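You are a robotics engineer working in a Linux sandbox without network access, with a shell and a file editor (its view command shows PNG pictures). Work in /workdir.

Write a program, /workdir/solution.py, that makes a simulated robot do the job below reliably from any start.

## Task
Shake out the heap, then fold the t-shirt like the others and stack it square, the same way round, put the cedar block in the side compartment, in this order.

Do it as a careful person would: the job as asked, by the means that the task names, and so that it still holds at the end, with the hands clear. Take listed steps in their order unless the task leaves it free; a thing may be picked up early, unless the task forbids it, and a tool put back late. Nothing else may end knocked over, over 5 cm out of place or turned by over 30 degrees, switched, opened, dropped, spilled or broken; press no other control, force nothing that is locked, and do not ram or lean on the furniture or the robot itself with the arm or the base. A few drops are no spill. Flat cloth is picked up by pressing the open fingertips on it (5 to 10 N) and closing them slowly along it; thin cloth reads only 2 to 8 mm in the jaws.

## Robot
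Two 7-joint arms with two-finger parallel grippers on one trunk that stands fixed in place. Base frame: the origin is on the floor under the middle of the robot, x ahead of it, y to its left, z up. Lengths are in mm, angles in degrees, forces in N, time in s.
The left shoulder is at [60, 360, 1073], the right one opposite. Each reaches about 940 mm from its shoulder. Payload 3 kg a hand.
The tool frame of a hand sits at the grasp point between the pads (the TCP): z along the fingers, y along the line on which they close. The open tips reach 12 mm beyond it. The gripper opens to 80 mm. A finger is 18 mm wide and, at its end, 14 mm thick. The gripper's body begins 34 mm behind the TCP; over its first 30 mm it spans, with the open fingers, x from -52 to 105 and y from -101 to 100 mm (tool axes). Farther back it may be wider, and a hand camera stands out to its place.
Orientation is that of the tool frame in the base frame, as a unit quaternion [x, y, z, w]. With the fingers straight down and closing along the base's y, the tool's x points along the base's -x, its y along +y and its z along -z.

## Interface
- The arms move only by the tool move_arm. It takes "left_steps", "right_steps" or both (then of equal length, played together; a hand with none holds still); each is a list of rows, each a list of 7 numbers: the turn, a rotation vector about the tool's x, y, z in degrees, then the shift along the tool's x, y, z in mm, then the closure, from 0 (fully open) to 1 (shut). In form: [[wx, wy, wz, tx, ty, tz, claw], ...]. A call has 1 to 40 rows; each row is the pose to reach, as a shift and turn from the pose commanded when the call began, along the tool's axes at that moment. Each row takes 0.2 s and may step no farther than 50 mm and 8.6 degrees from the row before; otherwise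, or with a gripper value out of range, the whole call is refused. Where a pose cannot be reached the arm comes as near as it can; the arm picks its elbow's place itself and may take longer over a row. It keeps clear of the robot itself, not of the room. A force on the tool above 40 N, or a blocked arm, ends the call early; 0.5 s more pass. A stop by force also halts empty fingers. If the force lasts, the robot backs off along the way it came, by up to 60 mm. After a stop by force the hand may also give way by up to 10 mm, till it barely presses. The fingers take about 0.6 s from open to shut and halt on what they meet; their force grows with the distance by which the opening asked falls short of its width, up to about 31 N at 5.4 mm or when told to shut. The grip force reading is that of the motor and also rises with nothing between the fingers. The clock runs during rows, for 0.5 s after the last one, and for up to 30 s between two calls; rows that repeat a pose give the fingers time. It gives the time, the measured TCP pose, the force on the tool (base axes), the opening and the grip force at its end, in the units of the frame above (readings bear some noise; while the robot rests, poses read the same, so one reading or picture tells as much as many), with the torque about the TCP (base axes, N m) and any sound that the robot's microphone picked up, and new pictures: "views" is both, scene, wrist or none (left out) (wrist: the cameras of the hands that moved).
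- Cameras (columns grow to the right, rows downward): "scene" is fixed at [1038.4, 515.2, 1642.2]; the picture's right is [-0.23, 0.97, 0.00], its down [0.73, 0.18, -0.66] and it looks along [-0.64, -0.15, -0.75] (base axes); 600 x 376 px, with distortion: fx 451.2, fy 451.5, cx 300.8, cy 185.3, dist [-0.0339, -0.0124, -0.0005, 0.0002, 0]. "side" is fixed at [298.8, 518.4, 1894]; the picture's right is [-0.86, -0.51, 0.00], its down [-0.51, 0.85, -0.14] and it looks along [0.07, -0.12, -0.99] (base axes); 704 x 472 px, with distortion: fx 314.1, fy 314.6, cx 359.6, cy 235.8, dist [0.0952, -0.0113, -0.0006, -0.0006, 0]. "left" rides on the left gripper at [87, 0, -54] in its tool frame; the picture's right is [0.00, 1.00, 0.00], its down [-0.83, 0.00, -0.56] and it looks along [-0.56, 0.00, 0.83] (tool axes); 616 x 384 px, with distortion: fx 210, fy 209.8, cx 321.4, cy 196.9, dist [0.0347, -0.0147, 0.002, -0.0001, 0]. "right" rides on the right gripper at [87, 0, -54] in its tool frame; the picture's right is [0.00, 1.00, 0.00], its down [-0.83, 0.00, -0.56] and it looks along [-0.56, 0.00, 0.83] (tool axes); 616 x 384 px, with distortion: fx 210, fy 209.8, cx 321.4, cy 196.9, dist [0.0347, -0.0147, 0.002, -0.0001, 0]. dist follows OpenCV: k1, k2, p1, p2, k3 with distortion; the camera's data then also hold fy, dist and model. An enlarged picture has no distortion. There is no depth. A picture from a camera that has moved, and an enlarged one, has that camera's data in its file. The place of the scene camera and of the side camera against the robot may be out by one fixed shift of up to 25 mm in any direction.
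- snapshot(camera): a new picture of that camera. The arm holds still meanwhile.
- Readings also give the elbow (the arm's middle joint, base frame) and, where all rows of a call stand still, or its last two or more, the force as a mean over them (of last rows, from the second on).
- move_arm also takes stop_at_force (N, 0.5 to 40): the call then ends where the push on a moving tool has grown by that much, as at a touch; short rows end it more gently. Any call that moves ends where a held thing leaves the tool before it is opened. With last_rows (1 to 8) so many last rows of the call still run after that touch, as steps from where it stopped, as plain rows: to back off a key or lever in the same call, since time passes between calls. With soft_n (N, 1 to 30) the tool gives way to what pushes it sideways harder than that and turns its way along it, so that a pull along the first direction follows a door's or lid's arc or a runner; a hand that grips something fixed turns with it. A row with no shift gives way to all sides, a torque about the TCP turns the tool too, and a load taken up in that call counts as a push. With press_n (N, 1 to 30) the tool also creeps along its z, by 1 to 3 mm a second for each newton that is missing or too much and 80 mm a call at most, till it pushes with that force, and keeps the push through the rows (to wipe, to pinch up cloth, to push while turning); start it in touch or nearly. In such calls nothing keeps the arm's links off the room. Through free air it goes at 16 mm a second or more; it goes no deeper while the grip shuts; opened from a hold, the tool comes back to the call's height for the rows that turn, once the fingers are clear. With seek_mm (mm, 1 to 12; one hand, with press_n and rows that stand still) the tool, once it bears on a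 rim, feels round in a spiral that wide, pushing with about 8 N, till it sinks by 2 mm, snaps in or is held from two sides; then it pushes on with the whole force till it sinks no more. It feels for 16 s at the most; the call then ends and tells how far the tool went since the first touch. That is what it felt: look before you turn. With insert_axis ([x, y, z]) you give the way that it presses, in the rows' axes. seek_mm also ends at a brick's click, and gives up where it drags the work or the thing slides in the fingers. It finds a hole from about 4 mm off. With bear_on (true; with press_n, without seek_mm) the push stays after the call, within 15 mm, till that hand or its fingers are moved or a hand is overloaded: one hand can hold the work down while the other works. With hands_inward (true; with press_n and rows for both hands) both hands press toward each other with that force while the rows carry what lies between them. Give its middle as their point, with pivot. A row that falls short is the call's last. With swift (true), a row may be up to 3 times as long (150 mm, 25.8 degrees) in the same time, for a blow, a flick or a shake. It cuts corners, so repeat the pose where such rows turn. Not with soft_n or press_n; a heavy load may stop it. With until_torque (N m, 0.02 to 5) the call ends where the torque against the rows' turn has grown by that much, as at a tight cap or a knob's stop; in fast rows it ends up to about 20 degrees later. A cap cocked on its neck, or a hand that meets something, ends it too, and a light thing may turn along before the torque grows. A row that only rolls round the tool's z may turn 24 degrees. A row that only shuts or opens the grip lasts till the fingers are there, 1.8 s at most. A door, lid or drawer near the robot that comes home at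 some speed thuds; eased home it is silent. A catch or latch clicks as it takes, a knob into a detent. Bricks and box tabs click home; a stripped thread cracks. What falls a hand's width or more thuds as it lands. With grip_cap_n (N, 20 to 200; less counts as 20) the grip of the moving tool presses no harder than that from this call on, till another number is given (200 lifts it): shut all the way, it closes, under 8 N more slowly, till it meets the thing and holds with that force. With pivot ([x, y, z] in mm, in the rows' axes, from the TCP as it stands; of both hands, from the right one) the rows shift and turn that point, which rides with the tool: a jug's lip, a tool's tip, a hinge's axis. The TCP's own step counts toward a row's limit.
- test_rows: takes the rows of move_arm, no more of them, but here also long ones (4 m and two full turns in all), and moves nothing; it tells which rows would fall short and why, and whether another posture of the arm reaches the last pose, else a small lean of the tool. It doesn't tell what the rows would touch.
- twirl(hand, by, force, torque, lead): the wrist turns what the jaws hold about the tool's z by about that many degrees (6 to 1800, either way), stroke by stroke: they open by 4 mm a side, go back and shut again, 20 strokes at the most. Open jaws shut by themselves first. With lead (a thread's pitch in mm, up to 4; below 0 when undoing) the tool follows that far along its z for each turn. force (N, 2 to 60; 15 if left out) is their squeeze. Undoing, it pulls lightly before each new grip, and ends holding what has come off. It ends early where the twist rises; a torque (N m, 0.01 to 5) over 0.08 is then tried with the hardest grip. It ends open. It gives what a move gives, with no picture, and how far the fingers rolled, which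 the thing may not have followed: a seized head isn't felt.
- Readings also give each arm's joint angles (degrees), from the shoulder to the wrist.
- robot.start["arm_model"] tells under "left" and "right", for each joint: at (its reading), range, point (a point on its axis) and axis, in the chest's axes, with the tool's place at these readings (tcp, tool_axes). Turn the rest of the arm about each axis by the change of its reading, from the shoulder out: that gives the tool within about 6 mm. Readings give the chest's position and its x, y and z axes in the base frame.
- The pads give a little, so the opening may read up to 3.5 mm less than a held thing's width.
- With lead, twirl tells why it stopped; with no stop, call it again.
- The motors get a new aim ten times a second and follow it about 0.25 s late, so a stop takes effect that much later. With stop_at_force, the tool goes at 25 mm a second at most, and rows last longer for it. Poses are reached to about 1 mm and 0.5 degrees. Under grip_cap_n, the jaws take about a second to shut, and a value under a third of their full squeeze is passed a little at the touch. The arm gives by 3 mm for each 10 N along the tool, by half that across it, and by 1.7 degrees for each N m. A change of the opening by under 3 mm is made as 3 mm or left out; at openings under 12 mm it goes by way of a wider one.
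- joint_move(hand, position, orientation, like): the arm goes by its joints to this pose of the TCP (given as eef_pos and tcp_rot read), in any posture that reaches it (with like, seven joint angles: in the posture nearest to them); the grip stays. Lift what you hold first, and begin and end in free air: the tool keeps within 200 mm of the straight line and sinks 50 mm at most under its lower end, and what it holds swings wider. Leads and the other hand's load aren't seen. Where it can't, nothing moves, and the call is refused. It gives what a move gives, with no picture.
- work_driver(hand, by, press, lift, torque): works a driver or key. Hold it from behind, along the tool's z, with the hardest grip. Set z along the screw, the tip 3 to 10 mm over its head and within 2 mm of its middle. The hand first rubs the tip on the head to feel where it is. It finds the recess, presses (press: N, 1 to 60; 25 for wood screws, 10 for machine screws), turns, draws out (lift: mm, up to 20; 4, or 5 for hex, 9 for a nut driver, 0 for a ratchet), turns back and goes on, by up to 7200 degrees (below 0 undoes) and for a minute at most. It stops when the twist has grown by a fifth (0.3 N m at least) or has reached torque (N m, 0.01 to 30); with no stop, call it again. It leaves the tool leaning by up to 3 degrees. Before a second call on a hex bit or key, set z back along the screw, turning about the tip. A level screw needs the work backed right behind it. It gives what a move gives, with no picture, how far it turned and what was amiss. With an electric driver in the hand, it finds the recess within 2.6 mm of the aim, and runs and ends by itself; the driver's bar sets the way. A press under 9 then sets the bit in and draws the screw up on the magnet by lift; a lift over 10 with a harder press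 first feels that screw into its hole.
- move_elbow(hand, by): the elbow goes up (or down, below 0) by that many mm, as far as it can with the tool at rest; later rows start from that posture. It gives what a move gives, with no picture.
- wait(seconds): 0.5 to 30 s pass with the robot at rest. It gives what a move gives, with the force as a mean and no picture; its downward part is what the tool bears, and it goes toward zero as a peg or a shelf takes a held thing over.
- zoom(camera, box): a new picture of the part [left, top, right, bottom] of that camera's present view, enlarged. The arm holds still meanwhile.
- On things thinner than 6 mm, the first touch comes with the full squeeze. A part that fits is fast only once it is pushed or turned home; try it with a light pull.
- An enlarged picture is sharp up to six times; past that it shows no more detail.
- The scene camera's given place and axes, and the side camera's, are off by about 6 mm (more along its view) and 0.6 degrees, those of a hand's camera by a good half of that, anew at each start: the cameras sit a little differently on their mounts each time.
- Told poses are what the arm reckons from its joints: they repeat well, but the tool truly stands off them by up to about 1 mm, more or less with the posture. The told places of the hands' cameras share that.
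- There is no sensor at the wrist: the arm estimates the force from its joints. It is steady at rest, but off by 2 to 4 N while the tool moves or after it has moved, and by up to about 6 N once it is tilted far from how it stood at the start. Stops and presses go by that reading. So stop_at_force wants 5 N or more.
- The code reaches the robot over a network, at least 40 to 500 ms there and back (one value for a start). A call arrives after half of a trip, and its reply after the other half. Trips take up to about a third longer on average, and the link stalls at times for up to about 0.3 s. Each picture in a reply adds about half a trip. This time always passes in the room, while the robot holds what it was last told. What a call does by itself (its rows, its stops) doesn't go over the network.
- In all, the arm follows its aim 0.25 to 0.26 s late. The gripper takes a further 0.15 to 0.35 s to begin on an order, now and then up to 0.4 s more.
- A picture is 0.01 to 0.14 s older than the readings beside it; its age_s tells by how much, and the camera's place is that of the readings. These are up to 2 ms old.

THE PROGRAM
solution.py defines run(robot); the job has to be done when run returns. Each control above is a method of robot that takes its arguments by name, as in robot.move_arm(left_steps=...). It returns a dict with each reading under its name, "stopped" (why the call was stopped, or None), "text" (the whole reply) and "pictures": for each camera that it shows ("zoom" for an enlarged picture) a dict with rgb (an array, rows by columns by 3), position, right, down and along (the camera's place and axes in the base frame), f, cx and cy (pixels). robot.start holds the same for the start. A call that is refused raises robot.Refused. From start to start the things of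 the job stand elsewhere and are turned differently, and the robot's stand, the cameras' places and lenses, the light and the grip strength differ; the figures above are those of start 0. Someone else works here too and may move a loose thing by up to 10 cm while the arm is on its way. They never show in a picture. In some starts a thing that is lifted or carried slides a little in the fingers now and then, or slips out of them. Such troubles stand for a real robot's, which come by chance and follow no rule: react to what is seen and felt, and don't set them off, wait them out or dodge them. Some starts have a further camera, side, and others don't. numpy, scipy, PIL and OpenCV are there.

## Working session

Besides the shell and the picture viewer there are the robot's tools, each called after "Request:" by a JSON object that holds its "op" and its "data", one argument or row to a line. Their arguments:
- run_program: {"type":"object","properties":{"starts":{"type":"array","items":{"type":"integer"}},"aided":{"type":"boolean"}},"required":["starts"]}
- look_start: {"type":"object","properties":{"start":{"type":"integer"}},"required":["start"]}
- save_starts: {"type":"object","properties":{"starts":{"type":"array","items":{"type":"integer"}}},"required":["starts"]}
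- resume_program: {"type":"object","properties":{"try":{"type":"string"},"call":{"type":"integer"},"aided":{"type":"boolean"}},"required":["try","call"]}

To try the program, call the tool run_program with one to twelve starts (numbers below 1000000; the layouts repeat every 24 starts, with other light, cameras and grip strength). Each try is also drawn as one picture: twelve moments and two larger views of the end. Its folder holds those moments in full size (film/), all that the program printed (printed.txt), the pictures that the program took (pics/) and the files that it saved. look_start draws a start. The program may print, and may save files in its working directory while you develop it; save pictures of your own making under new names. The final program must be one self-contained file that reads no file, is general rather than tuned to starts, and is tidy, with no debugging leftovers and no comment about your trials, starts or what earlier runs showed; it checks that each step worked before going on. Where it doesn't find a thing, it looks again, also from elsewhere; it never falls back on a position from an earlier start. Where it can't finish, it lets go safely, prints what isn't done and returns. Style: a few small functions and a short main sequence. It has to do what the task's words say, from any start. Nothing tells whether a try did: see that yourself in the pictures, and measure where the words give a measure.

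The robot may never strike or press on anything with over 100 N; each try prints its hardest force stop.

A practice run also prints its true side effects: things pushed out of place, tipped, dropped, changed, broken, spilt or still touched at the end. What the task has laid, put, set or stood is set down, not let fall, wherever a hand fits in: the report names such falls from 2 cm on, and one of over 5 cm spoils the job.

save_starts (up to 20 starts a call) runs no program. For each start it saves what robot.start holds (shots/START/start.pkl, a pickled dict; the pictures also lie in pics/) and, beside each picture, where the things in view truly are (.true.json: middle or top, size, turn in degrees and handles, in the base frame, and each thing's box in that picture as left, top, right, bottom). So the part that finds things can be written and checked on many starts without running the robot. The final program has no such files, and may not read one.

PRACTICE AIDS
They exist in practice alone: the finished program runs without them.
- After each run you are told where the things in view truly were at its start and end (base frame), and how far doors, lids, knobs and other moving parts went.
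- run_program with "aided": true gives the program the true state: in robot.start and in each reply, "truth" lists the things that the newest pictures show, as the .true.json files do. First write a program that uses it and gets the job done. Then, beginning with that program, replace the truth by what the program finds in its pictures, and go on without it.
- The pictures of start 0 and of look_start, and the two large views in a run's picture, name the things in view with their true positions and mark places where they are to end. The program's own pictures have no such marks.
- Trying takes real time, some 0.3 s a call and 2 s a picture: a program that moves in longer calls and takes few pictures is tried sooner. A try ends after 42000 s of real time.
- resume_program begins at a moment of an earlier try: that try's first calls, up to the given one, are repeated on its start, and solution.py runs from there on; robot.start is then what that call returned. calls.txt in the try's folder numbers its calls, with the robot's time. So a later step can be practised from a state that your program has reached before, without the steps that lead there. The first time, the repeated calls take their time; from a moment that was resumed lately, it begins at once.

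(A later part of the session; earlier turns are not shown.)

```bash
cd /workdir && cat dev/core.py
```

```text
"""Shake out a t-shirt, fold it, stack it on the pile and put the cedar block away.

Lengths are in mm and angles in degrees, in the base frame; heights count from the table top.
A hand's pose is the vector [x, y, z, yaw, lean_x, lean_y, claw]: yaw is the heading in which its
camera looks, and the lean is the level direction in which its fingers point, times their angle
from straight down. A site is [x, y, heading]; a spot is (ahead, leftward) from a site.
"""
from contextlib import suppress
from itertools import product

import cv2
import numpy as np
from scipy import ndimage
from scipy.spatial.transform import Rotation

TABLE = 780.0
TRAY_HEIGHT, TRAY_FLOOR, TRAY_WALL, COMPARTMENT = 22, 5, 146, 113
PILE_HEIGHT, FOLDED_SIZE = 46, np.array([229, 189])
BLOCK = (70, 34, 22)
SLEEVE_SPAN, DIAGONAL = 450, 485
STRIP_WIDTH, FOLD_LINE, LAYING = 160, 214, (116, -79)
LIFT_GAP, LIFT_TILT, LIFT_SKEW = 116, 14, -2
STRIP_AREA, TRAY_AREA = ((-190, 214), (-88, 88)), ((-150, 155), (-150, 150))
PATIENCE_S = 850

HANDS = ("left", "right")
SIDE = {"left": 1, "right": -1}
OTHER = {"left": "right", "right": "left"}
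SHOULDER = {h: np.array([60.0, 360.0 * SIDE[h], 1073.0]) for h in HANDS}
MIN_SPAN, MAX_SPAN = 240.0, 706.0
ELBOW_OUT = np.array([-1, 0.2, 1, 0, -1, 0.25, 0.7])
CAMERA = np.array([87, 0, -54])
HAND_CORNERS = np.array([[x, y, z] for x, w, z in ((-32, 101, -34), (32, 101, -34), (105, 30, -38), (-52, 25, -34))
                         for y in (-w, w)], float)
OPEN, WIDE, BROAD, PINCH, LOOSE, SHUT = 0.0, 0.15, 0.27, 0.5, 0.7, 1.0


class Failure(Exception):
    """A step did not work."""


# ---------------------------------------------------------------- geometry

def norm(v):
    return np.linalg.norm(v, axis=-1)


def unit(v):
    return np.asarray(v, float) / np.maximum(norm(v), 1e-9)[..., None]


def way(angle):
    return np.stack([np.cos(np.radians(angle)), np.sin(np.radians(angle))], -1)


def heading(v):
    return np.degrees(np.arctan2(v[1], v[0]))


def wrap(angle, period=360):
    return (angle + period / 2) % period - period / 2


def above(xy, height):
    return np.array([xy[0], xy[1], TABLE + height])


def places(site, spots):
    """Where a list of spots lies, for one site or for many."""
    spots, angle = np.asarray(spots, float), site[..., 2:]
    return site[..., None, :2] + spots[:, :1] * way(angle) + spots[:, 1:] * way(angle + 90)


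def place(site, ahead, aside=0):
    return places(site, [(ahead, aside)])[..., 0, :]


def site_at(site, ahead, aside=0, turn=0):
    return np.concatenate([place(site, ahead, aside), site[..., 2:] + turn], -1)


def spots_of(site, points):
    """(ahead, leftward) of a list of points, from one site or from many."""
    offset = points - site[..., None, :2]
    return [(offset * way(site[..., 2:] + turn)).sum(-1) for turn in (0, 90)]


def spot_of(site, point):
    return np.ravel(spots_of(site, point[None, :2]))


def grid(ahead, aside):
    aheads, asides = (np.linspace(*ends, int(np.ptp(ends) / 30) + 2) for ends in (ahead, aside))
    return [(a, b) for a in aheads for b in asides]


def outside(site, ahead, aside, points):
    """How far points lie outside a rectangle of spots."""
    a, b = spots_of(site, points)
    return np.max([min(ahead) - a, a - max(ahead), min(aside) - b, b - max(aside)], 0)


# ---------------------------------------------------------------- poses

def pose(point, yaw, lean=(0, 0), claw=OPEN):
    return np.array([*point, yaw, *lean, claw], float)


def shifted(q, by=(0, 0, 0), claw=None):
    return pose(q[:3] + by, q[3], q[4:6], q[6] if claw is None else claw)


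def rotation(q):
    lean = cv2.Rodrigues(np.radians([q[5], -q[4], 0.0]))[0]
    (c, s) = way(q[3])
    return lean @ np.array([[-c, -s, 0], [-s, c, 0], [0, 0, -1]])


def radius(hand, point):
    return norm(np.asarray(point)[..., :2] - SHOULDER[hand][:2])


def azimuth(hand, point):
    return heading(point[:2] - SHOULDER[hand][:2])


def span(hand, q):
    """Distance from the shoulder to the wrist's middle."""
    fingers = rotation(q)[:, 2]
    flange = q[:3] - 207 * fingers - SHOULDER[hand]
    along = flange @ fingers
    return np.hypot(along, norm(flange - along * fingers) - 88)


def feasible_yaw(hand, point, yaw):
    """The nearest yaw that the last joint allows."""
    out = azimuth(hand, point)
    return out + SIDE[hand] * np.clip(SIDE[hand] * (yaw - out), -180, 90)


def posture(hand, q):
    """Joint angles that reach about this pose with the elbow straight up."""
    fingers = rotation(q)[:, 2]
    flange = q[:3] - 207 * fingers - SHOULDER[hand]
    tilt = q[4:6] @ unit(flange[:2])
    wrist = np.array([norm(flange[:2]), flange[2]]) - 88 * way(tilt)
    far = np.clip(norm(wrist), 200, 718)
    upper = 75.4 - heading(wrist) - np.degrees(np.arccos((far ** 2 - 47624) / (653.2 * far)))
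    elbow = 206.8 - np.degrees(np.arccos((260960 - far ** 2) / 256577))
    return [-SIDE[hand] * heading(flange), upper, 0, elbow, 0, 180 - upper - elbow + tilt,
            SIDE[hand] * (q[3] - azimuth(hand, q))]


def reaching(hand, point, yaw, floor=0, lean=(0, 0)):
    """The holding pose at a point, drawn in if it is too far off.

    It leans outward as far as it must to reach, and to keep the wrist on the arm's own side.
    """
    out, least = way(azimuth(hand, point)), np.clip((40 - SIDE[hand] * point[1]) / 10, 3, 21)
    for pull in range(0, 400, 5):
        for angle in np.arange(least, 45 + (point[2] - TABLE) / 6, 3):
            q = pose(point - [*(out * pull), 0], feasible_yaw(hand, point, yaw), lean + out * angle, SHUT)
            q[2] = max(q[2], TABLE + floor + 8 - (HAND_CORNERS @ rotation(q)[2]).min())
            if span(hand, q) < MAX_SPAN:
                return q
    raise Failure("a place is out of reach")


def gripping(hand, point, closing, yaw_wish, twist=90, tilts=range(-36, 25, 3)):
    """The pose whose fingertips come down level at a point and close along a heading, give or take a twist."""
    options = []
    for off in range(-twist, twist + 1, 10):
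        for yaw in wrap(closing + 90, 180) + off + np.arange(-360, 361, 180):
            for tilt in tilts if abs(feasible_yaw(hand, point, yaw) - yaw) < 10 else ():
                q = pose(point, yaw, way(yaw) * tilt, PINCH)
                strain = max(span(hand, q) - MAX_SPAN, MIN_SPAN - span(hand, q), 0)
                if strain < 12:
                    options.append((2 * abs(off) + abs(tilt) + 0.4 * abs(wrap(yaw - yaw_wish)) + 5 * strain, q))
    if not options:
        raise Failure("a place to grip is out of reach")
    return min(options, key=lambda option: option[0])[1]


def viewing(hand, target, height, yaw=None):
    """The pose whose camera looks at a point from as nearly overhead as the arm reaches."""
    out = way(azimuth(hand, target))
    yaw = azimuth(hand, target) if yaw is None else feasible_yaw(hand, target, yaw)
    for back in range(int(min(radius(hand, target) - 400, 0)), 900, 15):
        q = pose((0, 0, 0), yaw, out * np.degrees(np.arctan2(back, height)) - 21 * way(yaw))
        q[:3] = target + [*(-out * back), height] - rotation(q) @ CAMERA
        if span(hand, q) < MAX_SPAN - 15:
            return q
    raise Failure("a place is too far off to look at")


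# ---------------------------------------------------------------- motion

def rows_between(start, stop, step):
    """Rows from one pose of each hand to another; they are short where a hand comes down near the table."""
    change, shares = stop - start, np.linspace(0, 1, 100)
    size = np.maximum(norm(change[:, :3]), 5.7 * (abs(change[:, 3]) + norm(change[:, 4:6])) * min(step / 30, 1)).max()
    low = np.maximum(TABLE + 75 - start[:, 2] - shares[:, None] * change[:, 2], 0).max(1)
    count = shares * size / step + (np.maximum.accumulate(low) - low[0]) / 25
    rows = start + np.interp(np.linspace(0, count[-1], int(count[-1]) + 2)[1:], count, shares)[:, None, None] * change
    rows[:, :, 6] = stop[:, 6]
    return list(rows)


class Arms:
    """The robot, moved through lists of poses."""

    def __init__(self, robot):
        self.robot, self.reply = robot, robot.start
        self.claw = dict.fromkeys(HANDS, OPEN)
        self.lens = {h: self.photo(h) for h in HANDS}

    def call(self, control, **arguments):
        try:
            return getattr(self.robot, control)(**arguments)
        except self.robot.Refused as refusal:
            raise Failure(refusal) from None

    def __getitem__(self, hand):
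        """The hand's measured pose."""
        point = np.array(self.reply[hand + "_eef_pos"], float)
        axes = Rotation.from_quat(self.reply[hand + "_tcp_rot"]).as_matrix()
        lean = unit(axes[:2, 2]) * np.degrees(np.arctan2(norm(axes[:2, 2]), -axes[2, 2]))
        upright = rotation(pose(point, 0, lean)).T @ axes
        guess = azimuth(hand, point) + SIDE[hand] * self.reply[hand + "_joint angles"][6]
        return pose(point, guess + wrap(-heading(upright[:, 0]) - guess), lean, self.claw[hand])

    def opening(self, hand):
        return self.reply[hand + "_opening"]

    def holds(self, hand, least=0.35):
        return self.claw[hand] == SHUT and self.opening(hand) > least

    def grip(self, hands, claw):
        """Open or shut the fingers and move nothing else."""
        self.reply = self.call("move_arm", **{h + "_steps": [[0, 0, 0, 0, 0, 0, claw]] for h in hands})
        self.claw.update(dict.fromkeys(hands, claw))

    def play(self, paths, **options):
        """Run equally long lists of up to 40 poses, one a row. Returns why they were stopped, if so."""
        steps = {}
        for hand, path in paths.items():
            now = self[hand]
            axes = rotation(now)
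            steps[hand + "_steps"] = [[*Rotation.from_matrix(axes.T @ rotation(q)).as_rotvec(degrees=True).tolist(),
                                       *((q[:3] - now[:3]) @ axes).tolist(), float(q[6])] for q in path]
        self.reply = self.call("move_arm", **steps, **options)
        self.claw.update({hand: path[-1][6] for hand, path in paths.items()})
        return self.reply["stopped"]

    def swing(self, hand, q, elbow_out):
        """Go to a pose by the joints, the elbow swung outward by an angle. Returns whether the hand got there."""
        with suppress(Failure):
            self.reply = self.call("joint_move", hand=hand, position=q[:3].tolist(),
                                   orientation=Rotation.from_matrix(rotation(q)).as_quat().tolist(),
                                   like=(posture(hand, q) + elbow_out * ELBOW_OUT).tolist())
            return norm(self[hand][:3] - q[:3]) < 10
        return False

    def move(self, goals, step=45.0, **options):
        """Take each hand through its list of poses, all in step. Returns True if a touch ended the move."""
        hands = list(goals)
        stops = np.stack([goals[h] for h in hands], 1)
        if step > 48:
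            options["swift"] = True
        parted = False
        for _ in range(6):
            rows, legs = [np.array([self[h] for h in hands])], []
            for leg, stop in enumerate(stops):
                rows += rows_between(rows[-1], stop, step)
                legs += [leg] * (len(rows) - 1 - len(legs))
            turned = np.maximum.accumulate(abs(np.array(rows[1:41]) - rows[0])[:, :, 3].max(1))
            rows = np.array(rows[1:41])[turned < 170]
            stopped = self.play(dict(zip(hands, rows.swapaxes(0, 1))), **options)
            if "other arm" in self.reply["text"] and not parted:
                parted = True
                for hand in (h for h in HANDS if self[h][2] > TABLE + 100):
                    self.swing(hand, self[hand], 35)
            elif stopped:
                if "stop_at_force" in options:
                    return True
                raise Failure(stopped)
            miss = norm(np.concatenate([rows, stops[-1:]])[:, :, :4] - [self[h][:4] for h in hands]).max(1)
            if miss[-1] < 10 and len(legs) == len(rows):
                return False
            stops = stops[legs[np.argmin(miss[:-1])]:]
        raise Failure("an arm could not get where it was to go")

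    def go(self, hand, q, elbow_out=0):
        """Take an empty hand to a pose in free air, by the joints if it has to turn far or to shift its elbow."""
        if self[hand][2] < TABLE + 100:
            self.move({hand: [shifted(self[hand], (0, 0, 100))]})
        joints = self.reply[hand + "_joint angles"]
        by_joints = elbow_out or abs(q[3] - self[hand][3]) > 70 or abs(joints[2] * np.sin(np.radians(joints[1]))) > 12
        if not (by_joints and self.swing(hand, q, elbow_out) and self.claw[hand] == q[6]):
            self.move({hand: [q]}, step=90)

    def let_go(self, hands):
        """Open the fingers a little, and fully once they are clear."""
        self.grip(hands, LOOSE)
        clear = {h: shifted(self[h], (0, 0, 15) - 45 * rotation(self[h])[:, 2]) for h in hands}
        with suppress(Failure):
            self.move({h: [q, shifted(q, (0, 0, 70), OPEN)] for h, q in clear.items()})

    def photo(self, hand, centre=None, size=0):
        """A picture from a hand's camera, enlarged round a circle if one is given."""
        if centre is None:
            return self.call("snapshot", camera=hand)["pictures"][hand]
        q = self[hand]
        axes = rotation(q)
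        camera = dict(self.lens[hand], position=q[:3] + axes @ CAMERA,
                      right=axes[:, 1], down=axes @ [-0.83, 0, -0.56], along=axes @ [-0.56, 0, 0.83])
        pixels = project(camera, [centre + [*(way(a) * size), 0] for a in range(0, 360, 30)])
        frame = np.array(camera["rgb"].shape[1::-1])
        half = frame * np.clip((np.ptp(pixels, axis=0) / frame).max(), 0.17, 1) / 2
        middle = np.clip((pixels.min(0) + pixels.max(0)) / 2, half, frame - half)
        box = np.round([*(middle - half), *(middle + half)]).astype(int).tolist()
        return self.call("zoom", camera=hand, box=box)["pictures"]["zoom"]
```

Request:
{"op": "run_program", "data": {
  "aided": true,
  "starts": [216,219,227,228,218,239,230,217,224,221,220,231]
}}

```text
start 216: the program ran to its end; ended at 454 s after 177 calls; force stops 0; side effects: child tee is still touched; picture: runs/024_start216/film.png
truly, at the start (base frame, mm): yellow t-shirt middle [767.0, 113.0, 806.0], its own corners (two of the hem, then the upper outer ends) [[751.0, 103.0, 781.0], [817.0, 93.0, 781.0], [859.0, 88.0, 785.0], [668.0, 107.0, 781.0]], the middle of its top edge [857.0, 41.0, 781.0], 24% lying open; cedar block middle [512.0, 281.0, 791.0], turned -50.0 degrees; side compartment top [172.0, 808.0, 785.0], turned -39.0 degrees; checked napkin middle [638.0, 330.0, 803.0], its own corners [[724.0, 372.0, 807.0], [702.0, 295.0, 796.0], [684.0, 267.0, 794.0], [559.0, 309.0, 780.0]], 25% lying open; battery middle [658.0, 530.0, 805.0], turned -3.0 degrees; battery middle [689.0, 499.0, 805.0], turned -154.0 degrees
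truly, at the end (base frame, mm): yellow t-shirt middle [820.0, -9.0, 800.0], its own corners (two of the hem, then the upper outer ends) [[883.0, -5.0, 782.0], [650.0, 34.0, 771.0], [709.0, 123.0, 781.0], [909.0, -17.0, 822.0]], the middle of its top edge [827.0, -73.0, 792.0], 32% lying open; cedar block middle [512.0, 281.0, 791.0], turned -50.0 degrees; side compartment top [172.0, 808.0, 785.0], turned -39.0 degrees; photo slide middle [969.0, 163.0, 781.0], turned -45.0 degrees; blunt pencil middle [1043.0, 124.0, 783.0], turned -45.0 degrees; blunt pencil middle [1061.0, 105.0, 783.0], turned -42.0 degrees; blunt pencil middle [1080.0, 87.0, 783.0], turned -39.0 degrees; photo slide middle [923.0, 209.0, 781.0], turned -39.0 degrees; sorting table right drawer middle [826.0, 180.0, 683.0], slid to 0.0 (shut 0.0, open 288.0); photo slide middle [877.0, 255.0, 781.0], turned -46.0 degrees; viewer switch middle [1034.0, 240.0, 816.0], turned to 0.0 degrees (shut 0.0, open 60.0); slide viewer middle [1030.0, 304.0, 827.0], turned -34.0 degrees; shavings drawer middle [1211.0, 151.0, 799.0], slid to 0.0 (shut 0.0, open 45.0); viewer contact arm middle [1089.0, 317.0, 903.0], turned to 100.0 degrees (shut 0.0, open 100.0); checked napkin middle [638.0, 327.0, 801.0], its own corners [[725.0, 374.0, 808.0], [702.0, 289.0, 791.0], [681.0, 266.0, 781.0], [557.0, 312.0, 780.0]], 26% lying open; coin saucer middle [834.0, 396.0, 789.0], turned 135.0 degrees
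truly, parts that move: sorting table right drawer slides from 0 (shut) to 288 (open) mm: 0 at the start, 0 to 0 on the way, 0 at the end; viewer switch turns from 0 (shut) to 60 (open) degrees: 0 at the start, 0 to 0 on the way, 0 at the end; viewer contact arm turns from 0 (shut) to 100 (open) degrees: 100 at the start, 100 to 100 on the way, 100 at the end; shavings drawer slides from 0 (shut) to 45 (open) mm: 0 at the start, 0 to 0 on the way, 0 at the end; sorting table middle drawer slides from 0 (shut) to 288 (open) mm: 0 at the start, 0 to 0 on the way, 0 at the end; hole punch lever turns from 0 (shut) to 40 (open) degrees: -0 at the start, -0 to -0 on the way, -0 at the end
Beginning the shirt again: the hands did not get opposite corners.
Beginning the shirt again: the shirt does not lie flat.
Beginning the shirt again: the collar does not show.

start 219: the program ran to its end; ended at 450 s after 248 calls; force stops 1, the hardest at 49 N; side effects: linen tray was pushed out of place; child tee is still touched; picture: runs/024_start219/film.png
truly, at the start (base frame, mm): yellow t-shirt middle [762.0, 104.0, 806.0], its own corners (two of the hem, then the upper outer ends) [[745.0, 96.0, 781.0], [809.0, 78.0, 781.0], [849.0, 66.0, 785.0], [664.0, 112.0, 781.0]], the middle of its top edge [841.0, 20.0, 781.0], 24% lying open; cedar block middle [480.0, 340.0, 791.0], turned -51.0 degrees; side compartment top [187.0, 825.0, 785.0], turned -40.0 degrees; checked napkin middle [603.0, 366.0, 803.0], its own corners [[689.0, 407.0, 807.0], [666.0, 330.0, 796.0], [649.0, 302.0, 794.0], [524.0, 344.0, 780.0]], 25% lying open; battery middle [622.0, 566.0, 805.0], turned -3.0 degrees; battery middle [654.0, 534.0, 805.0], turned -154.0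 degrees; rechargeable battery middle [665.0, 608.0, 805.0], turned -26.0 degrees; sorting table middle drawer middle [432.0, 574.0, 683.0], slid to 0.0 (shut 0.0, open 288.0); rechargeable battery middle [697.0, 576.0, 805.0], turned -135.0 degrees
truly, at the end (base frame, mm): yellow t-shirt middle [336.0, 572.0, 844.0], its own corners (two of the hem, then the upper outer ends) [[414.0, 558.0, 835.0], [393.0, 509.0, 828.0], [343.0, 549.0, 853.0], [449.0, 555.0, 827.0]], the middle of its top edge [439.0, 553.0, 837.0], 26% lying open; cedar block middle [480.0, 340.0, 791.0], turned -51.0 degrees; side compartment top [315.0, 423.0, 785.0], turned -100.0 degrees; folded t-shirt middle [334.0, 564.0, 816.0], turned -98.0 degrees; linen tray middle [334.0, 535.0, 791.0], turned -100.0 degrees; folded t-shirt middle [341.0, 569.0, 795.0], turned -101.0 degrees; battery middle [622.0, 566.0, 805.0], turned -3.0 degrees; checked napkin middle [604.0, 364.0, 802.0], its own corners [[692.0, 406.0, 806.0], [663.0, 324.0, 792.0], [653.0, 298.0, 812.0], [524.0, 344.0, 780.0]], 26% lying open; battery middle [654.0, 534.0, 805.0], turned -154.0 degrees; rechargeable battery middle [665.0, 608.0, 805.0], turned -26.0 degrees
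truly, parts that move: sorting table middle drawer slides from 0 (shut) to 288 (open) mm: 0 at the start, 0 to 0 on the way, 0 at the end; sorting table right drawer slides from 0 (shut) to 288 (open) mm: 0 at the start, 0 to 0 on the way, 0 at the end; viewer switch turns from 0 (shut) to 60 (open) degrees: 0 at the start, 0 to 0 on the way, 0 at the end; viewer contact arm turns from 0 (shut) to 100 (open) degrees: 100 at the start, 100 to 100 on the way, 100 at the end; shavings drawer slides from 0 (shut) to 45 (open) mm: 0 at the start, 0 to 0 on the way, 0 at the end; desk stapler lever turns from 0 (shut) to 36 (open) degrees: -0 at the start, -0 to -0 on the way, -0 at the end; staple hatch turns from 0 (shut) to 100 (open) degrees: -0 at the start, -0 to -0 on the way, -0 at the end; number wheel turns from 0 (shut) to 270 (open) degrees: 0 at the start, 0 to 0 on the way, 0 at the end
Beginning the shirt again: an arm could not get where it was to go.
Beginning the shirt again: an arm could not get where it was to go.
Beginning the shirt again: an arm could not get where it was to go.
Beginning the shirt again: an arm could not get where it was to go.
Beginning the shirt again: an arm could not get where it was to go.
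Beginning the shirt again: an arm could not get where it was to go.
Beginning the shirt again: an arm could not get where it was to go.
Beginning the shirt again: an arm could not get where it was to go.
Beginning the shirt again: an arm could not get where it was to go.
Beginning the shirt again: an arm could not get where it was to go.
Beginning the shirt again: an arm could not get where it was to go.
Beginning the shirt again: an arm could not get where it was to go.
Beginning the shirt again: an arm could not get where it was to go.
The t-shirt is not folded and stacked neatly: an arm could not get where it was to go.
The tray is not back in its place: an arm could not get where it was to go.
The cedar block is not in the side compartment: an arm could not get where it was to go.

start 227: the program ran to its end; ended at 454 s after 211 calls; force stops 0; side effects: child tee is still touched; picture: runs/024_start227/film.png
truly, at the start (base frame, mm): yellow t-shirt middle [637.0, -725.0, 806.0], its own corners (two of the hem, then the upper outer ends) [[620.0, -716.0, 781.0], [647.0, -777.0, 781.0], [664.0, -816.0, 785.0], [581.0, -644.0, 781.0]], the middle of its top edge [623.0, -839.0, 781.0], 24% lying open; cedar block middle [565.0, -395.0, 791.0], turned -82.0 degrees; side compartment top [701.0, 216.0, 785.0], turned -84.0 degrees; checked napkin middle [685.0, -467.0, 803.0], its own corners [[775.0, -499.0, 807.0], [705.0, -538.0, 796.0], [673.0, -545.0, 794.0], [614.0, -427.0, 780.0]], 25% lying open
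truly, at the end (base frame, mm): yellow t-shirt middle [689.0, -114.0, 1127.0], its own corners (two of the hem, then the upper outer ends) [[638.0, -356.0, 1195.0], [657.0, -161.0, 1072.0], [727.0, 151.0, 1196.0], [687.0, -234.0, 941.0]], the middle of its top edge [708.0, 6.0, 1019.0], 20% lying open; cedar block middle [565.0, -395.0, 791.0], turned -82.0 degrees; side compartment top [701.0, 216.0, 785.0], turned -84.0 degrees; checked napkin middle [685.0, -476.0, 802.0], its own corners [[780.0, -525.0, 809.0], [709.0, -548.0, 794.0], [666.0, -554.0, 783.0], [616.0, -424.0, 780.0]], 29% lying open
truly, parts that move: viewer switch turns from 0 (shut) to 60 (open) degrees: 0 at the start, 0 to 0 on the way, 0 at the end; number wheel turns from 0 (shut) to 270 (open) degrees: 0 at the start, 0 to 0 on the way, 0 at the end; desk stapler lever turns from 0 (shut) to 36 (open) degrees: -0 at the start, -0 to -0 on the way, -0 at the end; staple hatch turns from 0 (shut) to 100 (open) degrees: -0 at the start, -0 to -0 on the way, -0 at the end
Beginning the shirt again: forced.
Beginning the shirt again: the tray does not go where it is pushed.

start 228: the program ran to its end; ended at 452 s after 190 calls; force stops 0; side effects: none; picture: runs/024_start228/film.png
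truly, at the start (base frame, mm): yellow t-shirt middle [623.0, -699.0, 806.0], its own corners (two of the hem, then the upper outer ends) [[604.0, -695.0, 781.0], [646.0, -747.0, 781.0], [673.0, -779.0, 785.0], [547.0, -636.0, 781.0]], the middle of its top edge [640.0, -813.0, 781.0], 24% lying open; cedar block middle [574.0, -395.0, 791.0], turned -92.0 degrees; side compartment top [701.0, 222.0, 785.0], turned -86.0 degrees; checked napkin middle [685.0, -467.0, 803.0], its own corners [[775.0, -499.0, 807.0], [705.0, -538.0, 796.0], [673.0, -545.0, 794.0], [614.0, -427.0, 780.0]], 25% lying open; sorting table middle drawer middle [711.0, -200.0, 683.0], slid to 0.0 (shut 0.0, open 288.0)
truly, at the end (base frame, mm): yellow t-shirt middle [686.0, -61.0, 785.0], its own corners (two of the hem, then the upper outer ends) [[838.0, -258.0, 789.0], [570.0, -292.0, 782.0], [642.0, 37.0, 781.0], [897.0, 68.0, 788.0]], the middle of its top edge [651.0, 126.0, 782.0], 82% lying open; cedar block middle [574.0, -395.0, 791.0], turned -92.0 degrees; side compartment top [701.0, 222.0, 785.0], turned -86.0 degrees; folded t-shirt middle [685.0, 364.0, 816.0], turned -84.0 degrees; folded t-shirt middle [690.0, 371.0, 795.0], turned -87.0 degrees; linen tray middle [692.0, 335.0, 791.0], turned -86.0 degrees; checked napkin middle [685.0, -467.0, 803.0], its own corners [[775.0, -499.0, 807.0], [705.0, -538.0, 796.0], [673.0, -545.0, 794.0], [614.0, -427.0, 780.0]], 25% lying open; battery middle [840.0, -385.0, 805.0], turned 161.0 degrees; battery middle [840.0, -340.0, 805.0], turned -48.0 degrees; rechargeable battery middle [900.0, -385.0, 805.0], turned -180.0 degrees; battery middle [900.0, -430.0, 805.0], turned -157.0 degrees; rechargeable battery middle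 [900.0, -340.0, 805.0], turned -71.0 degrees
truly, parts that move: sorting table middle drawer slides from 0 (shut) to 288 (open) mm: 0 at the start, 0 to 0 on the way, 0 at the end; viewer switch turns from 0 (shut) to 60 (open) degrees: 0 at the start, 0 to 0 on the way, 0 at the end; number wheel turns from 0 (shut) to 270 (open) degrees: 0 at the start, 0 to 0 on the way, 0 at the end; desk stapler lever turns from 0 (shut) to 36 (open) degrees: -0 at the start, -0 to -0 on the way, -0 at the end; staple hatch turns from 0 (shut) to 100 (open) degrees: -0 at the start, -0 to -0 on the way, -0 at the end; repeat switch slides from 0 (shut) to 30 (open) mm: 0 at the start, 0 to 0 on the way, 0 at the end
Beginning the shirt again: forced.
Beginning the shirt again: the shirt does not lie flat.
Beginning the shirt again: the shirt lies the wrong way round.

start 218: the program ran to its end; ended at 452 s after 200 calls; force stops 0; side effects: child tee is still touched; picture: runs/024_start218/film.png
truly, at the start (base frame, mm): yellow t-shirt middle [734.0, -437.0, 806.0], its own corners (two of the hem, then the upper outer ends) [[717.0, -429.0, 781.0], [747.0, -489.0, 781.0], [766.0, -527.0, 785.0], [673.0, -359.0, 781.0]], the middle of its top edge [727.0, -552.0, 781.0], 24% lying open; cedar block middle [667.0, -99.0, 791.0], turned -70.0 degrees; side compartment top [799.0, 508.0, 785.0], turned -97.0 degrees
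truly, at the end (base frame, mm): yellow t-shirt middle [781.0, 198.0, 1113.0], its own corners (two of the hem, then the upper outer ends) [[755.0, 173.0, 1012.0], [729.0, -45.0, 1207.0], [771.0, 82.0, 923.0], [794.0, 445.0, 1198.0]], the middle of its top edge [802.0, 321.0, 1011.0], 19% lying open; cedar block middle [667.0, -99.0, 791.0], turned -70.0 degrees; side compartment top [799.0, 508.0, 785.0], turned -97.0 degrees; checked napkin middle [785.0, -165.0, 801.0], its own corners [[881.0, -196.0, 811.0], [800.0, -234.0, 784.0], [765.0, -241.0, 782.0], [723.0, -127.0, 780.0]], 26% lying open; folded t-shirt middle [811.0, 650.0, 816.0], turned -96.0 degrees
truly, parts that move: viewer switch turns from 0 (shut) to 60 (open) degrees: 0 at the start, 0 to 0 on the way, 0 at the end; viewer contact arm turns from 0 (shut) to 100 (open) degrees: 100 at the start, 100 to 100 on the way, 100 at the end; shavings drawer slides from 0 (shut) to 45 (open) mm: 0 at the start, 0 to 0 on the way, 0 at the end; sharpener crank turns from 0 (shut) to 360 (open) degrees: 0 at the start, 0 to 0 on the way, 0 at the end
Beginning the shirt again: the hem does not lie flat.
Beginning the shirt again: the shirt does not lie flat.
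Beginning the shirt again: the shirt lies the wrong way round.

start 239: the program ran to its end; ended at 453 s after 195 calls; force stops 0; side effects: child tee is still touched; picture: runs/024_start239/film.png
truly, at the start (base frame, mm): yellow t-shirt middle [728.0, -429.0, 806.0], its own corners (two of the hem, then the upper outer ends) [[710.0, -423.0, 781.0], [746.0, -479.0, 781.0], [770.0, -514.0, 785.0], [659.0, -358.0, 781.0]], the middle of its top edge [733.0, -544.0, 781.0], 24% lying open; cedar block middle [654.0, -102.0, 791.0], turned -92.0 degrees; side compartment top [784.0, 483.0, 785.0], turned -99.0 degrees
truly, at the end (base frame, mm): yellow t-shirt middle [749.0, 103.0, 1083.0], its own corners (two of the hem, then the upper outer ends) [[722.0, 77.0, 1329.0], [745.0, 41.0, 1075.0], [787.0, 83.0, 860.0], [757.0, 148.0, 1021.0]], the middle of its top edge [761.0, 70.0, 926.0], 10% lying open; cedar block middle [654.0, -102.0, 791.0], turned -92.0 degrees; side compartment top [785.0, 484.0, 785.0], turned -99.0 degrees; folded t-shirt middle [803.0, 624.0, 816.0], turned -98.0 degrees; folded t-shirt middle [809.0, 630.0, 795.0], turned -100.0 degrees; linen tray middle [803.0, 596.0, 791.0], turned -99.0 degrees
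truly, parts that move: viewer switch turns from 0 (shut) to 60 (open) degrees: 0 at the start, 0 to 0 on the way, 0 at the end; viewer contact arm turns from 0 (shut) to 100 (open) degrees: 100 at the start, 100 to 100 on the way, 100 at the end; shavings drawer slides from 0 (shut) to 45 (open) mm: 0 at the start, 0 to 0 on the way, 0 at the end; number wheel turns from 0 (shut) to 270 (open) degrees: 0 at the start, 0 to 0 on the way, 0 at the end; repeat switch slides from 0 (shut) to 30 (open) mm: 0 at the start, 0 to 0 on the way, 0 at the end; adding machine plus key slides from 0 (shut) to 4 (open) mm: -0 at the start, -0 to -0 on the way, -0 at the end; adding machine three key slides from 0 (shut) to 4 (open) mm: -0 at the start, -0 to -0 on the way, -0 at the end; adding machine zero key slides from 0 (shut) to 4 (open) mm: -0 at the start, -0 to -0 on the way, -0 at the end
Beginning the shirt again: forced.
Beginning the shirt again: the collar does not show.

start 230: the program ran to its end; ended at 451 s after 167 calls; force stops 0; side effects: linen tray was pushed out of place; picture: runs/024_start230/film.png
truly, at the start (base frame, mm): yellow t-shirt middle [620.0, -373.0, 806.0], its own corners (two of the hem, then the upper outer ends) [[602.0, -366.0, 781.0], [636.0, -424.0, 781.0], [658.0, -459.0, 785.0], [553.0, -300.0, 781.0]], the middle of its top edge [621.0, -488.0, 781.0], 24% lying open; cedar block middle [559.0, -112.0, 791.0], turned -80.0 degrees; side compartment top [709.0, 483.0, 785.0], turned -86.0 degrees; battery middle [840.0, -40.0, 805.0], turned -48.0 degrees; battery middle [840.0, -85.0, 805.0], turned 161.0 degrees; checked napkin middle [685.0, -167.0, 803.0], its own corners [[775.0, -199.0, 808.0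], [705.0, -238.0, 796.0], [672.0, -245.0, 795.0], [614.0, -126.0, 780.0]], 25% lying open; rechargeable battery middle [900.0, -40.0, 805.0], turned -71.0 degrees; photo slide middle [800.0, -390.0, 781.0], turned -91.0 degrees; photo slide middle [800.0, -455.0, 781.0], turned -84.0 degrees; rechargeable battery middle [900.0, -85.0, 805.0], turned -180.0 degrees; photo slide middle [800.0, -520.0, 781.0], turned -90.0 degrees
truly, at the end (base frame, mm): yellow t-shirt middle [559.0, 385.0, 842.0], its own corners (two of the hem, then the upper outer ends) [[630.0, 478.0, 803.0], [641.0, 381.0, 840.0], [603.0, 428.0, 842.0], [605.0, 337.0, 849.0]], the middle of its top edge [665.0, 379.0, 828.0], 26% lying open; cedar block middle [559.0, -112.0, 791.0], turned -80.0 degrees; side compartment top [571.0, 234.0, 785.0], turned -90.0 degrees; folded t-shirt middle [566.0, 376.0, 816.0], turned -89.0 degrees; folded t-shirt middle [572.0, 383.0, 795.0], turned -91.0 degrees; linen tray middle [572.0, 347.0, 791.0], turned -90.0 degrees; photo slide middle [800.0, -390.0, 781.0], turned -91.0 degrees; photo slide middle [800.0, -455.0, 781.0], turned -84.0 degrees; viewer contact arm middle [994.0, -495.0, 903.0], turned to 100.0 degrees (shut 0.0, open 100.0); photo slide middle [800.0, -520.0, 781.0], turned -90.0 degrees; viewer switch middle [900.0, -511.0, 816.0], turned to 0.0 degrees (shut 0.0, open 60.0); checked napkin middle [683.0, -164.0, 799.0], its own corners [[780.0, -213.0, 805.0], [698.0, -241.0, 784.0], [648.0, -248.0, 806.0], [619.0, -113.0, 780.0]], 30% lying open
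truly, parts that move: viewer contact arm turns from 0 (shut) to 100 (open) degrees: 100 at the start, 100 to 100 on the way, 100 at the end; viewer switch turns from 0 (shut) to 60 (open) degrees: 0 at the start, 0 to 0 on the way, 0 at the end; shavings drawer slides from 0 (shut) to 45 (open) mm: 0 at the start, 0 to 0 on the way, 0 at the end; sharpener crank turns from 0 (shut) to 360 (open) degrees: 0 at the start, 0 to 0 on the way, 0 at the end; desk stapler lever turns from 0 (shut) to 36 (open) degrees: -0 at the start, -0 to -0 on the way, -0 at the end; number wheel turns from 0 (shut) to 270 (open) degrees: 0 at the start, 0 to 0 on the way, 0 at the end; staple hatch turns from 0 (shut) to 100 (open) degrees: -0 at the start, -0 to -0 on the way, -0 at the end
Beginning the shirt again: forced.

start 217: the program ran to its end; ended at 452 s after 165 calls; force stops 0; side effects: linen tray was pushed out of place; picture: runs/024_start217/film.png
truly, at the start (base frame, mm): yellow t-shirt middle [552.0, -377.0, 806.0], its own corners (two of the hem, then the upper outer ends) [[535.0, -369.0, 781.0], [565.0, -429.0, 781.0], [584.0, -467.0, 785.0], [492.0, -299.0, 781.0]], the middle of its top edge [544.0, -492.0, 781.0], 24% lying open; cedar block middle [478.0, -95.0, 791.0], turned -85.0 degrees; side compartment top [649.0, 459.0, 785.0], turned -78.0 degrees; checked napkin middle [585.0, -167.0, 803.0], its own corners [[675.0, -199.0, 807.0], [605.0, -238.0, 796.0], [573.0, -245.0, 794.0], [514.0, -127.0, 780.0]], 25% lying open; photo slide middle [700.0, -390.0, 781.0], turned -91.0 degrees; photo slide middle [700.0, -455.0, 781.0], turned -84.0 degrees; coin saucer middle [770.0, -260.0, 789.0], turned 90.0 degrees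; photo slide middle [700.0, -520.0, 781.0], turned -90.0 degrees; battery middle [740.0, -85.0, 805.0], turned 161.0 degrees; battery middle [740.0, -40.0, 805.0], turned -48.0 degrees
truly, at the end (base frame, mm): yellow t-shirt middle [494.0, 430.0, 846.0], its own corners (two of the hem, then the upper outer ends) [[589.0, 431.0, 848.0], [508.0, 376.0, 832.0], [547.0, 423.0, 842.0], [542.0, 361.0, 846.0]], the middle of its top edge [589.0, 373.0, 828.0], 25% lying open; cedar block middle [478.0, -95.0, 791.0], turned -85.0 degrees; side compartment top [448.0, 300.0, 785.0], turned -113.0 degrees; linen tray middle [491.0, 405.0, 791.0], turned -113.0 degrees; folded t-shirt middle [498.0, 433.0, 816.0], turned -111.0 degrees; folded t-shirt middle [505.0, 437.0, 795.0], turned -114.0 degrees; viewer contact arm middle [894.0, -495.0, 903.0], turned to 100.0 degrees (shut 0.0, open 100.0); photo slide middle [700.0, -390.0, 781.0], turned -91.0 degrees; viewer switch middle [800.0, -511.0, 816.0], turned to 0.0 degrees (shut 0.0, open 60.0); photo slide middle [700.0, -455.0, 781.0], turned -84.0 degrees; slide viewer middle [843.0, -463.0, 827.0], turned -79.0 degrees; photo slide middle [700.0, -520.0, 781.0], turned -90.0 degrees; battery middle [740.0, -40.0, 805.0], turned -48.0 degrees; coin saucer middle [770.0, -260.0, 789.0], turned 90.0 degrees
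truly, parts that move: viewer contact arm turns from 0 (shut) to 100 (open) degrees: 100 at the start, 100 to 100 on the way, 100 at the end; viewer switch turns from 0 (shut) to 60 (open) degrees: 0 at the start, 0 to 0 on the way, 0 at the end; shavings drawer slides from 0 (shut) to 45 (open) mm: 0 at the start, 0 to 0 on the way, 0 at the end; sharpener crank turns from 0 (shut) to 360 (open) degrees: 0 at the start, 0 to 0 on the way, 0 at the end; desk stapler lever turns from 0 (shut) to 36 (open) degrees: -0 at the start, -0 to -0 on the way, -0 at the end; staple hatch turns from 0 (shut) to 100 (open) degrees: -0 at the start, -0 to -0 on the way, -0 at the end; number wheel turns from 0 (shut) to 270 (open) degrees: 0 at the start, 0 to 0 on the way, 0 at the end
Beginning the shirt again: the hands did not get opposite corners.
STACK OK 444.7

start 224: the program ran to its end; ended at 452 s after 183 calls; force stops 0; side effects: child tee is still touched; picture: runs/024_start224/film.png
truly, at the start (base frame, mm): yellow t-shirt middle [555.0, -140.0, 806.0], its own corners (two of the hem, then the upper outer ends) [[538.0, -132.0, 781.0], [570.0, -191.0, 781.0], [590.0, -228.0, 785.0], [492.0, -64.0, 781.0]], the middle of its top edge [552.0, -255.0, 781.0], 24% lying open; cedar block middle [466.0, 190.0, 791.0], turned -98.0 degrees; side compartment top [625.0, 755.0, 785.0], turned -91.0 degrees; checked napkin middle [585.0, 132.0, 803.0], its own corners [[675.0, 101.0, 807.0], [604.0, 62.0, 796.0], [573.0, 55.0, 794.0], [514.0, 173.0, 780.0]], 25% lying open; photo slide middle [700.0, -90.0, 781.0], turned -91.0 degrees; battery middle [740.0, 260.0, 805.0], turned -48.0 degrees; photo slide middle [700.0, -155.0, 781.0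], turned -84.0 degrees; battery middle [740.0, 215.0, 805.0], turned 161.0 degrees; coin saucer middle [770.0, 40.0, 789.0], turned 90.0 degrees; photo slide middle [700.0, -220.0, 781.0], turned -90.0 degrees
truly, at the end (base frame, mm): yellow t-shirt middle [553.0, 441.0, 1046.0], its own corners (two of the hem, then the upper outer ends) [[469.0, 417.0, 1143.0], [477.0, 367.0, 1204.0], [562.0, 410.0, 945.0], [520.0, 535.0, 920.0]], the middle of its top edge [650.0, 534.0, 896.0], 17% lying open; cedar block middle [466.0, 190.0, 791.0], turned -98.0 degrees; side compartment top [625.0, 755.0, 785.0], turned -91.0 degrees
truly, parts that move: sharpener crank turns from 0 (shut) to 360 (open) degrees: 0 at the start, 0 to 0 on the way, 0 at the end; viewer contact arm turns from 0 (shut) to 100 (open) degrees: 100 at the start, 100 to 100 on the way, 100 at the end; shavings drawer slides from 0 (shut) to 45 (open) mm: 0 at the start, 0 to 0 on the way, 0 at the end; viewer switch turns from 0 (shut) to 60 (open) degrees: 0 at the start, 0 to 0 on the way, 0 at the end; desk stapler lever turns from 0 (shut) to 36 (open) degrees: -0 at the start, -0 to -0 on the way, -0 at the end
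Beginning the shirt again: forced.
Beginning the shirt again: the hands did not get opposite corners.
Beginning the shirt again: the hands did not get opposite corners.

start 221: the program ran to its end; ended at 452 s after 176 calls; force stops 0; side effects: child tee is still touched; picture: runs/024_start221/film.png
truly, at the start (base frame, mm): yellow t-shirt middle [692.0, -383.0, 806.0], its own corners (two of the hem, then the upper outer ends) [[675.0, -374.0, 781.0], [702.0, -435.0, 781.0], [719.0, -474.0, 785.0], [636.0, -302.0, 781.0]], the middle of its top edge [678.0, -497.0, 781.0], 24% lying open; cedar block middle [615.0, -51.0, 791.0], turned -93.0 degrees; side compartment top [801.0, 523.0, 785.0], turned -79.0 degrees; checked napkin middle [735.0, -117.0, 803.0], its own corners [[825.0, -149.0, 808.0], [754.0, -188.0, 796.0], [723.0, -195.0, 795.0], [665.0, -76.0, 780.0]], 25% lying open; sorting table middle drawer middle [761.0, 150.0, 683.0], slid to 0.0 (shut 0.0, open 288.0)
truly, at the end (base frame, mm): yellow t-shirt middle [737.0, 207.0, 1106.0], its own corners (two of the hem, then the upper outer ends) [[845.0, 36.0, 1184.0], [779.0, 182.0, 1109.0], [642.0, 337.0, 1210.0], [761.0, 207.0, 926.0]], the middle of its top edge [650.0, 326.0, 1130.0], 22% lying open; cedar block middle [615.0, -51.0, 791.0], turned -93.0 degrees; side compartment top [801.0, 523.0, 785.0], turned -79.0 degrees; battery middle [890.0, 10.0, 805.0], turned -48.0 degrees; battery middle [890.0, -35.0, 805.0], turned 161.0 degrees; rechargeable battery middle [950.0, 10.0, 805.0], turned -71.0 degrees; rechargeable battery middle [950.0, -35.0, 805.0], turned -180.0 degrees; battery middle [950.0, -80.0, 805.0], turned -157.0 degrees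; checked napkin middle [735.0, -117.0, 803.0], its own corners [[825.0, -149.0, 808.0], [754.0, -188.0, 796.0], [723.0, -195.0, 795.0], [665.0, -76.0, 780.0]], 25% lying open
truly, parts that move: sorting table middle drawer slides from 0 (shut) to 288 (open) mm: 0 at the start, 0 to 0 on the way, 0 at the end; viewer switch turns from 0 (shut) to 60 (open) degrees: 0 at the start, 0 to 0 on the way, 0 at the end; viewer contact arm turns from 0 (shut) to 100 (open) degrees: 100 at the start, 100 to 100 on the way, 100 at the end; shavings drawer slides from 0 (shut) to 45 (open) mm: 0 at the start, 0 to 0 on the way, 0 at the end; sharpener crank turns from 0 (shut) to 360 (open) degrees: 0 at the start, 0 to 0 on the way, 0 at the end; number wheel turns from 0 (shut) to 270 (open) degrees: 0 at the start, 0 to 0 on the way, 0 at the end
Beginning the shirt again: stopped in row 4 (left hand): the held thing left the tool; the commanded pose is now the measured one.
Beginning the shirt again: the shirt does not lie flat.
Beginning the shirt again: the shirt slipped from the fingers.

start 220: the program ran to its end; ended at 453 s after 176 calls; force stops 0; side effects: none; picture: runs/024_start220/film.png
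truly, at the start (base frame, mm): yellow t-shirt middle [658.0, -478.0, 806.0], its own corners (two of the hem, then the upper outer ends) [[640.0, -472.0, 781.0], [677.0, -528.0, 781.0], [701.0, -563.0, 785.0], [589.0, -408.0, 781.0]], the middle of its top edge [664.0, -593.0, 781.0], 24% lying open; cedar block middle [607.0, -148.0, 791.0], turned -85.0 degrees; side compartment top [812.0, 462.0, 785.0], turned -76.0 degrees; checked napkin middle [735.0, -217.0, 803.0], its own corners [[825.0, -249.0, 807.0], [755.0, -288.0, 796.0], [723.0, -295.0, 794.0], [664.0, -177.0, 780.0]], 25% lying open
truly, at the end (base frame, mm): yellow t-shirt middle [767.0, 597.0, 842.0], its own corners (two of the hem, then the upper outer ends) [[851.0, 659.0, 836.0], [855.0, 599.0, 838.0], [826.0, 643.0, 837.0], [832.0, 594.0, 853.0]], the middle of its top edge [864.0, 618.0, 830.0], 26% lying open; cedar block middle [607.0, -148.0, 791.0], turned -85.0 degrees; side compartment top [813.0, 463.0, 785.0], turned -75.0 degrees; checked napkin middle [735.0, -217.0, 803.0], its own corners [[825.0, -249.0, 807.0], [755.0, -288.0, 796.0], [723.0, -295.0, 794.0], [664.0, -177.0, 780.0]], 25% lying open; battery middle [890.0, -90.0, 805.0], turned -48.0 degrees; battery middle [890.0, -135.0, 805.0], turned 161.0 degrees; rechargeable battery middle [950.0, -90.0, 805.0], turned -71.0 degrees; rechargeable battery middle [950.0, -135.0, 805.0], turned -180.0 degrees; battery middle [950.0, -180.0, 805.0], turned -157.0 degrees; photo slide middle [850.0, -440.0, 781.0], turned -91.0 degrees; coin saucer middle [920.0, -310.0, 789.0], turned 90.0 degrees
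truly, parts that move: viewer switch turns from 0 (shut) to 60 (open) degrees: 0 at the start, 0 to 0 on the way, 0 at the end; shavings drawer slides from 0 (shut) to 45 (open) mm: 0 at the start, 0 to 0 on the way, 0 at the end; sharpener crank turns from 0 (shut) to 360 (open) degrees: 0 at the start, 0 to 0 on the way, 0 at the end; viewer contact arm turns from 0 (shut) to 100 (open) degrees: 100 at the start, 100 to 100 on the way, 100 at the end; number wheel turns from 0 (shut) to 270 (open) degrees: 0 at the start, 0 to 0 on the way, 0 at the end; desk stapler lever turns from 0 (shut) to 36 (open) degrees: -0 at the start, -0 to -0 on the way, -0 at the end; repeat switch slides from 0 (shut) to 30 (open) mm: 0 at the start, 0 to 0 on the way, 0 at the end; adding machine plus key slides from 0 (shut) to 4 (open) mm: -0 at the start, -0 to -0 on the way, -0 at the end
Beginning the shirt again: forced.
STACK OK 420.3

start 231: the program ran to its end; ended at 445 s after 195 calls; force stops 0; side effects: none; picture: runs/024_start231/film.png
truly, at the start (base frame, mm): yellow t-shirt middle [616.0, -556.0, 806.0], its own corners (two of the hem, then the upper outer ends) [[598.0, -551.0, 781.0], [636.0, -606.0, 781.0], [660.0, -640.0, 785.0], [545.0, -488.0, 781.0]], the middle of its top edge [625.0, -671.0, 781.0], 24% lying open; cedar block middle [593.0, -198.0, 791.0], turned -95.0 degrees; side compartment top [674.0, 369.0, 785.0], turned -101.0 degrees; battery middle [840.0, -140.0, 805.0], turned -48.0 degrees; checked napkin middle [685.0, -267.0, 803.0], its own corners [[775.0, -299.0, 807.0], [705.0, -338.0, 796.0], [673.0, -345.0, 794.0], [614.0, -227.0, 780.0]], 25% lying open; battery middle [840.0, -185.0, 805.0],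 turned 161.0 degrees; sorting table middle drawer middle [711.0, 0.0, 683.0], slid to 0.0 (shut 0.0, open 288.0); rechargeable battery middle [900.0, -140.0, 805.0], turned -71.0 degrees; rechargeable battery middle [900.0, -185.0, 805.0], turned -180.0 degrees; battery middle [900.0, -230.0, 805.0], turned -157.0 degrees; photo slide middle [800.0, -490.0, 781.0], turned -91.0 degrees
truly, at the end (base frame, mm): yellow t-shirt middle [696.0, 519.0, 843.0], its own corners (two of the hem, then the upper outer ends) [[765.0, 530.0, 836.0], [760.0, 495.0, 832.0], [754.0, 546.0, 839.0], [755.0, 465.0, 851.0]], the middle of its top edge [804.0, 492.0, 828.0], 26% lying open; cedar block middle [618.0, 382.0, 796.0], turned 79.0 degrees; side compartment top [676.0, 373.0, 785.0], turned -101.0 degrees; folded t-shirt middle [699.0, 514.0, 816.0], turned -100.0 degrees; folded t-shirt middle [705.0, 519.0, 795.0], turned -103.0 degrees; linen tray middle [698.0, 484.0, 791.0], turned -101.0 degrees; checked napkin middle [685.0, -267.0, 803.0], its own corners [[775.0, -299.0, 807.0], [705.0, -337.0, 796.0], [672.0, -345.0, 791.0], [614.0, -227.0, 780.0]], 25% lying open; photo slide middle [800.0, -490.0, 781.0], turned -91.0 degrees; coin saucer middle [870.0, -360.0, 789.0], turned 90.0 degrees; photo slide middle [800.0, -555.0, 781.0], turned -84.0 degrees
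truly, parts that move: sorting table middle drawer slides from 0 (shut) to 288 (open) mm: 0 at the start, 0 to 0 on the way, 0 at the end; viewer switch turns from 0 (shut) to 60 (open) degrees: 0 at the start, 0 to 0 on the way, 0 at the end; shavings drawer slides from 0 (shut) to 45 (open) mm: 0 at the start, 0 to 0 on the way, 0 at the end; sharpener crank turns from 0 (shut) to 360 (open) degrees: 0 at the start, 0 to 0 on the way, 0 at the end; viewer contact arm turns from 0 (shut) to 100 (open) degrees: 100 at the start, 100 to 100 on the way, 100 at the end; desk stapler lever turns from 0 (shut) to 36 (open) degrees: -0 at the start, -0 to -0 on the way, -0 at the end; staple hatch turns from 0 (shut) to 100 (open) degrees: -0 at the start, -0 to -0 on the way, -0 at the end; number wheel turns from 0 (shut) to 270 (open) degrees: 0 at the start, 0 to 0 on the way, 0 at the end
Beginning the shirt again: forced.
STACK OK 388.1
```

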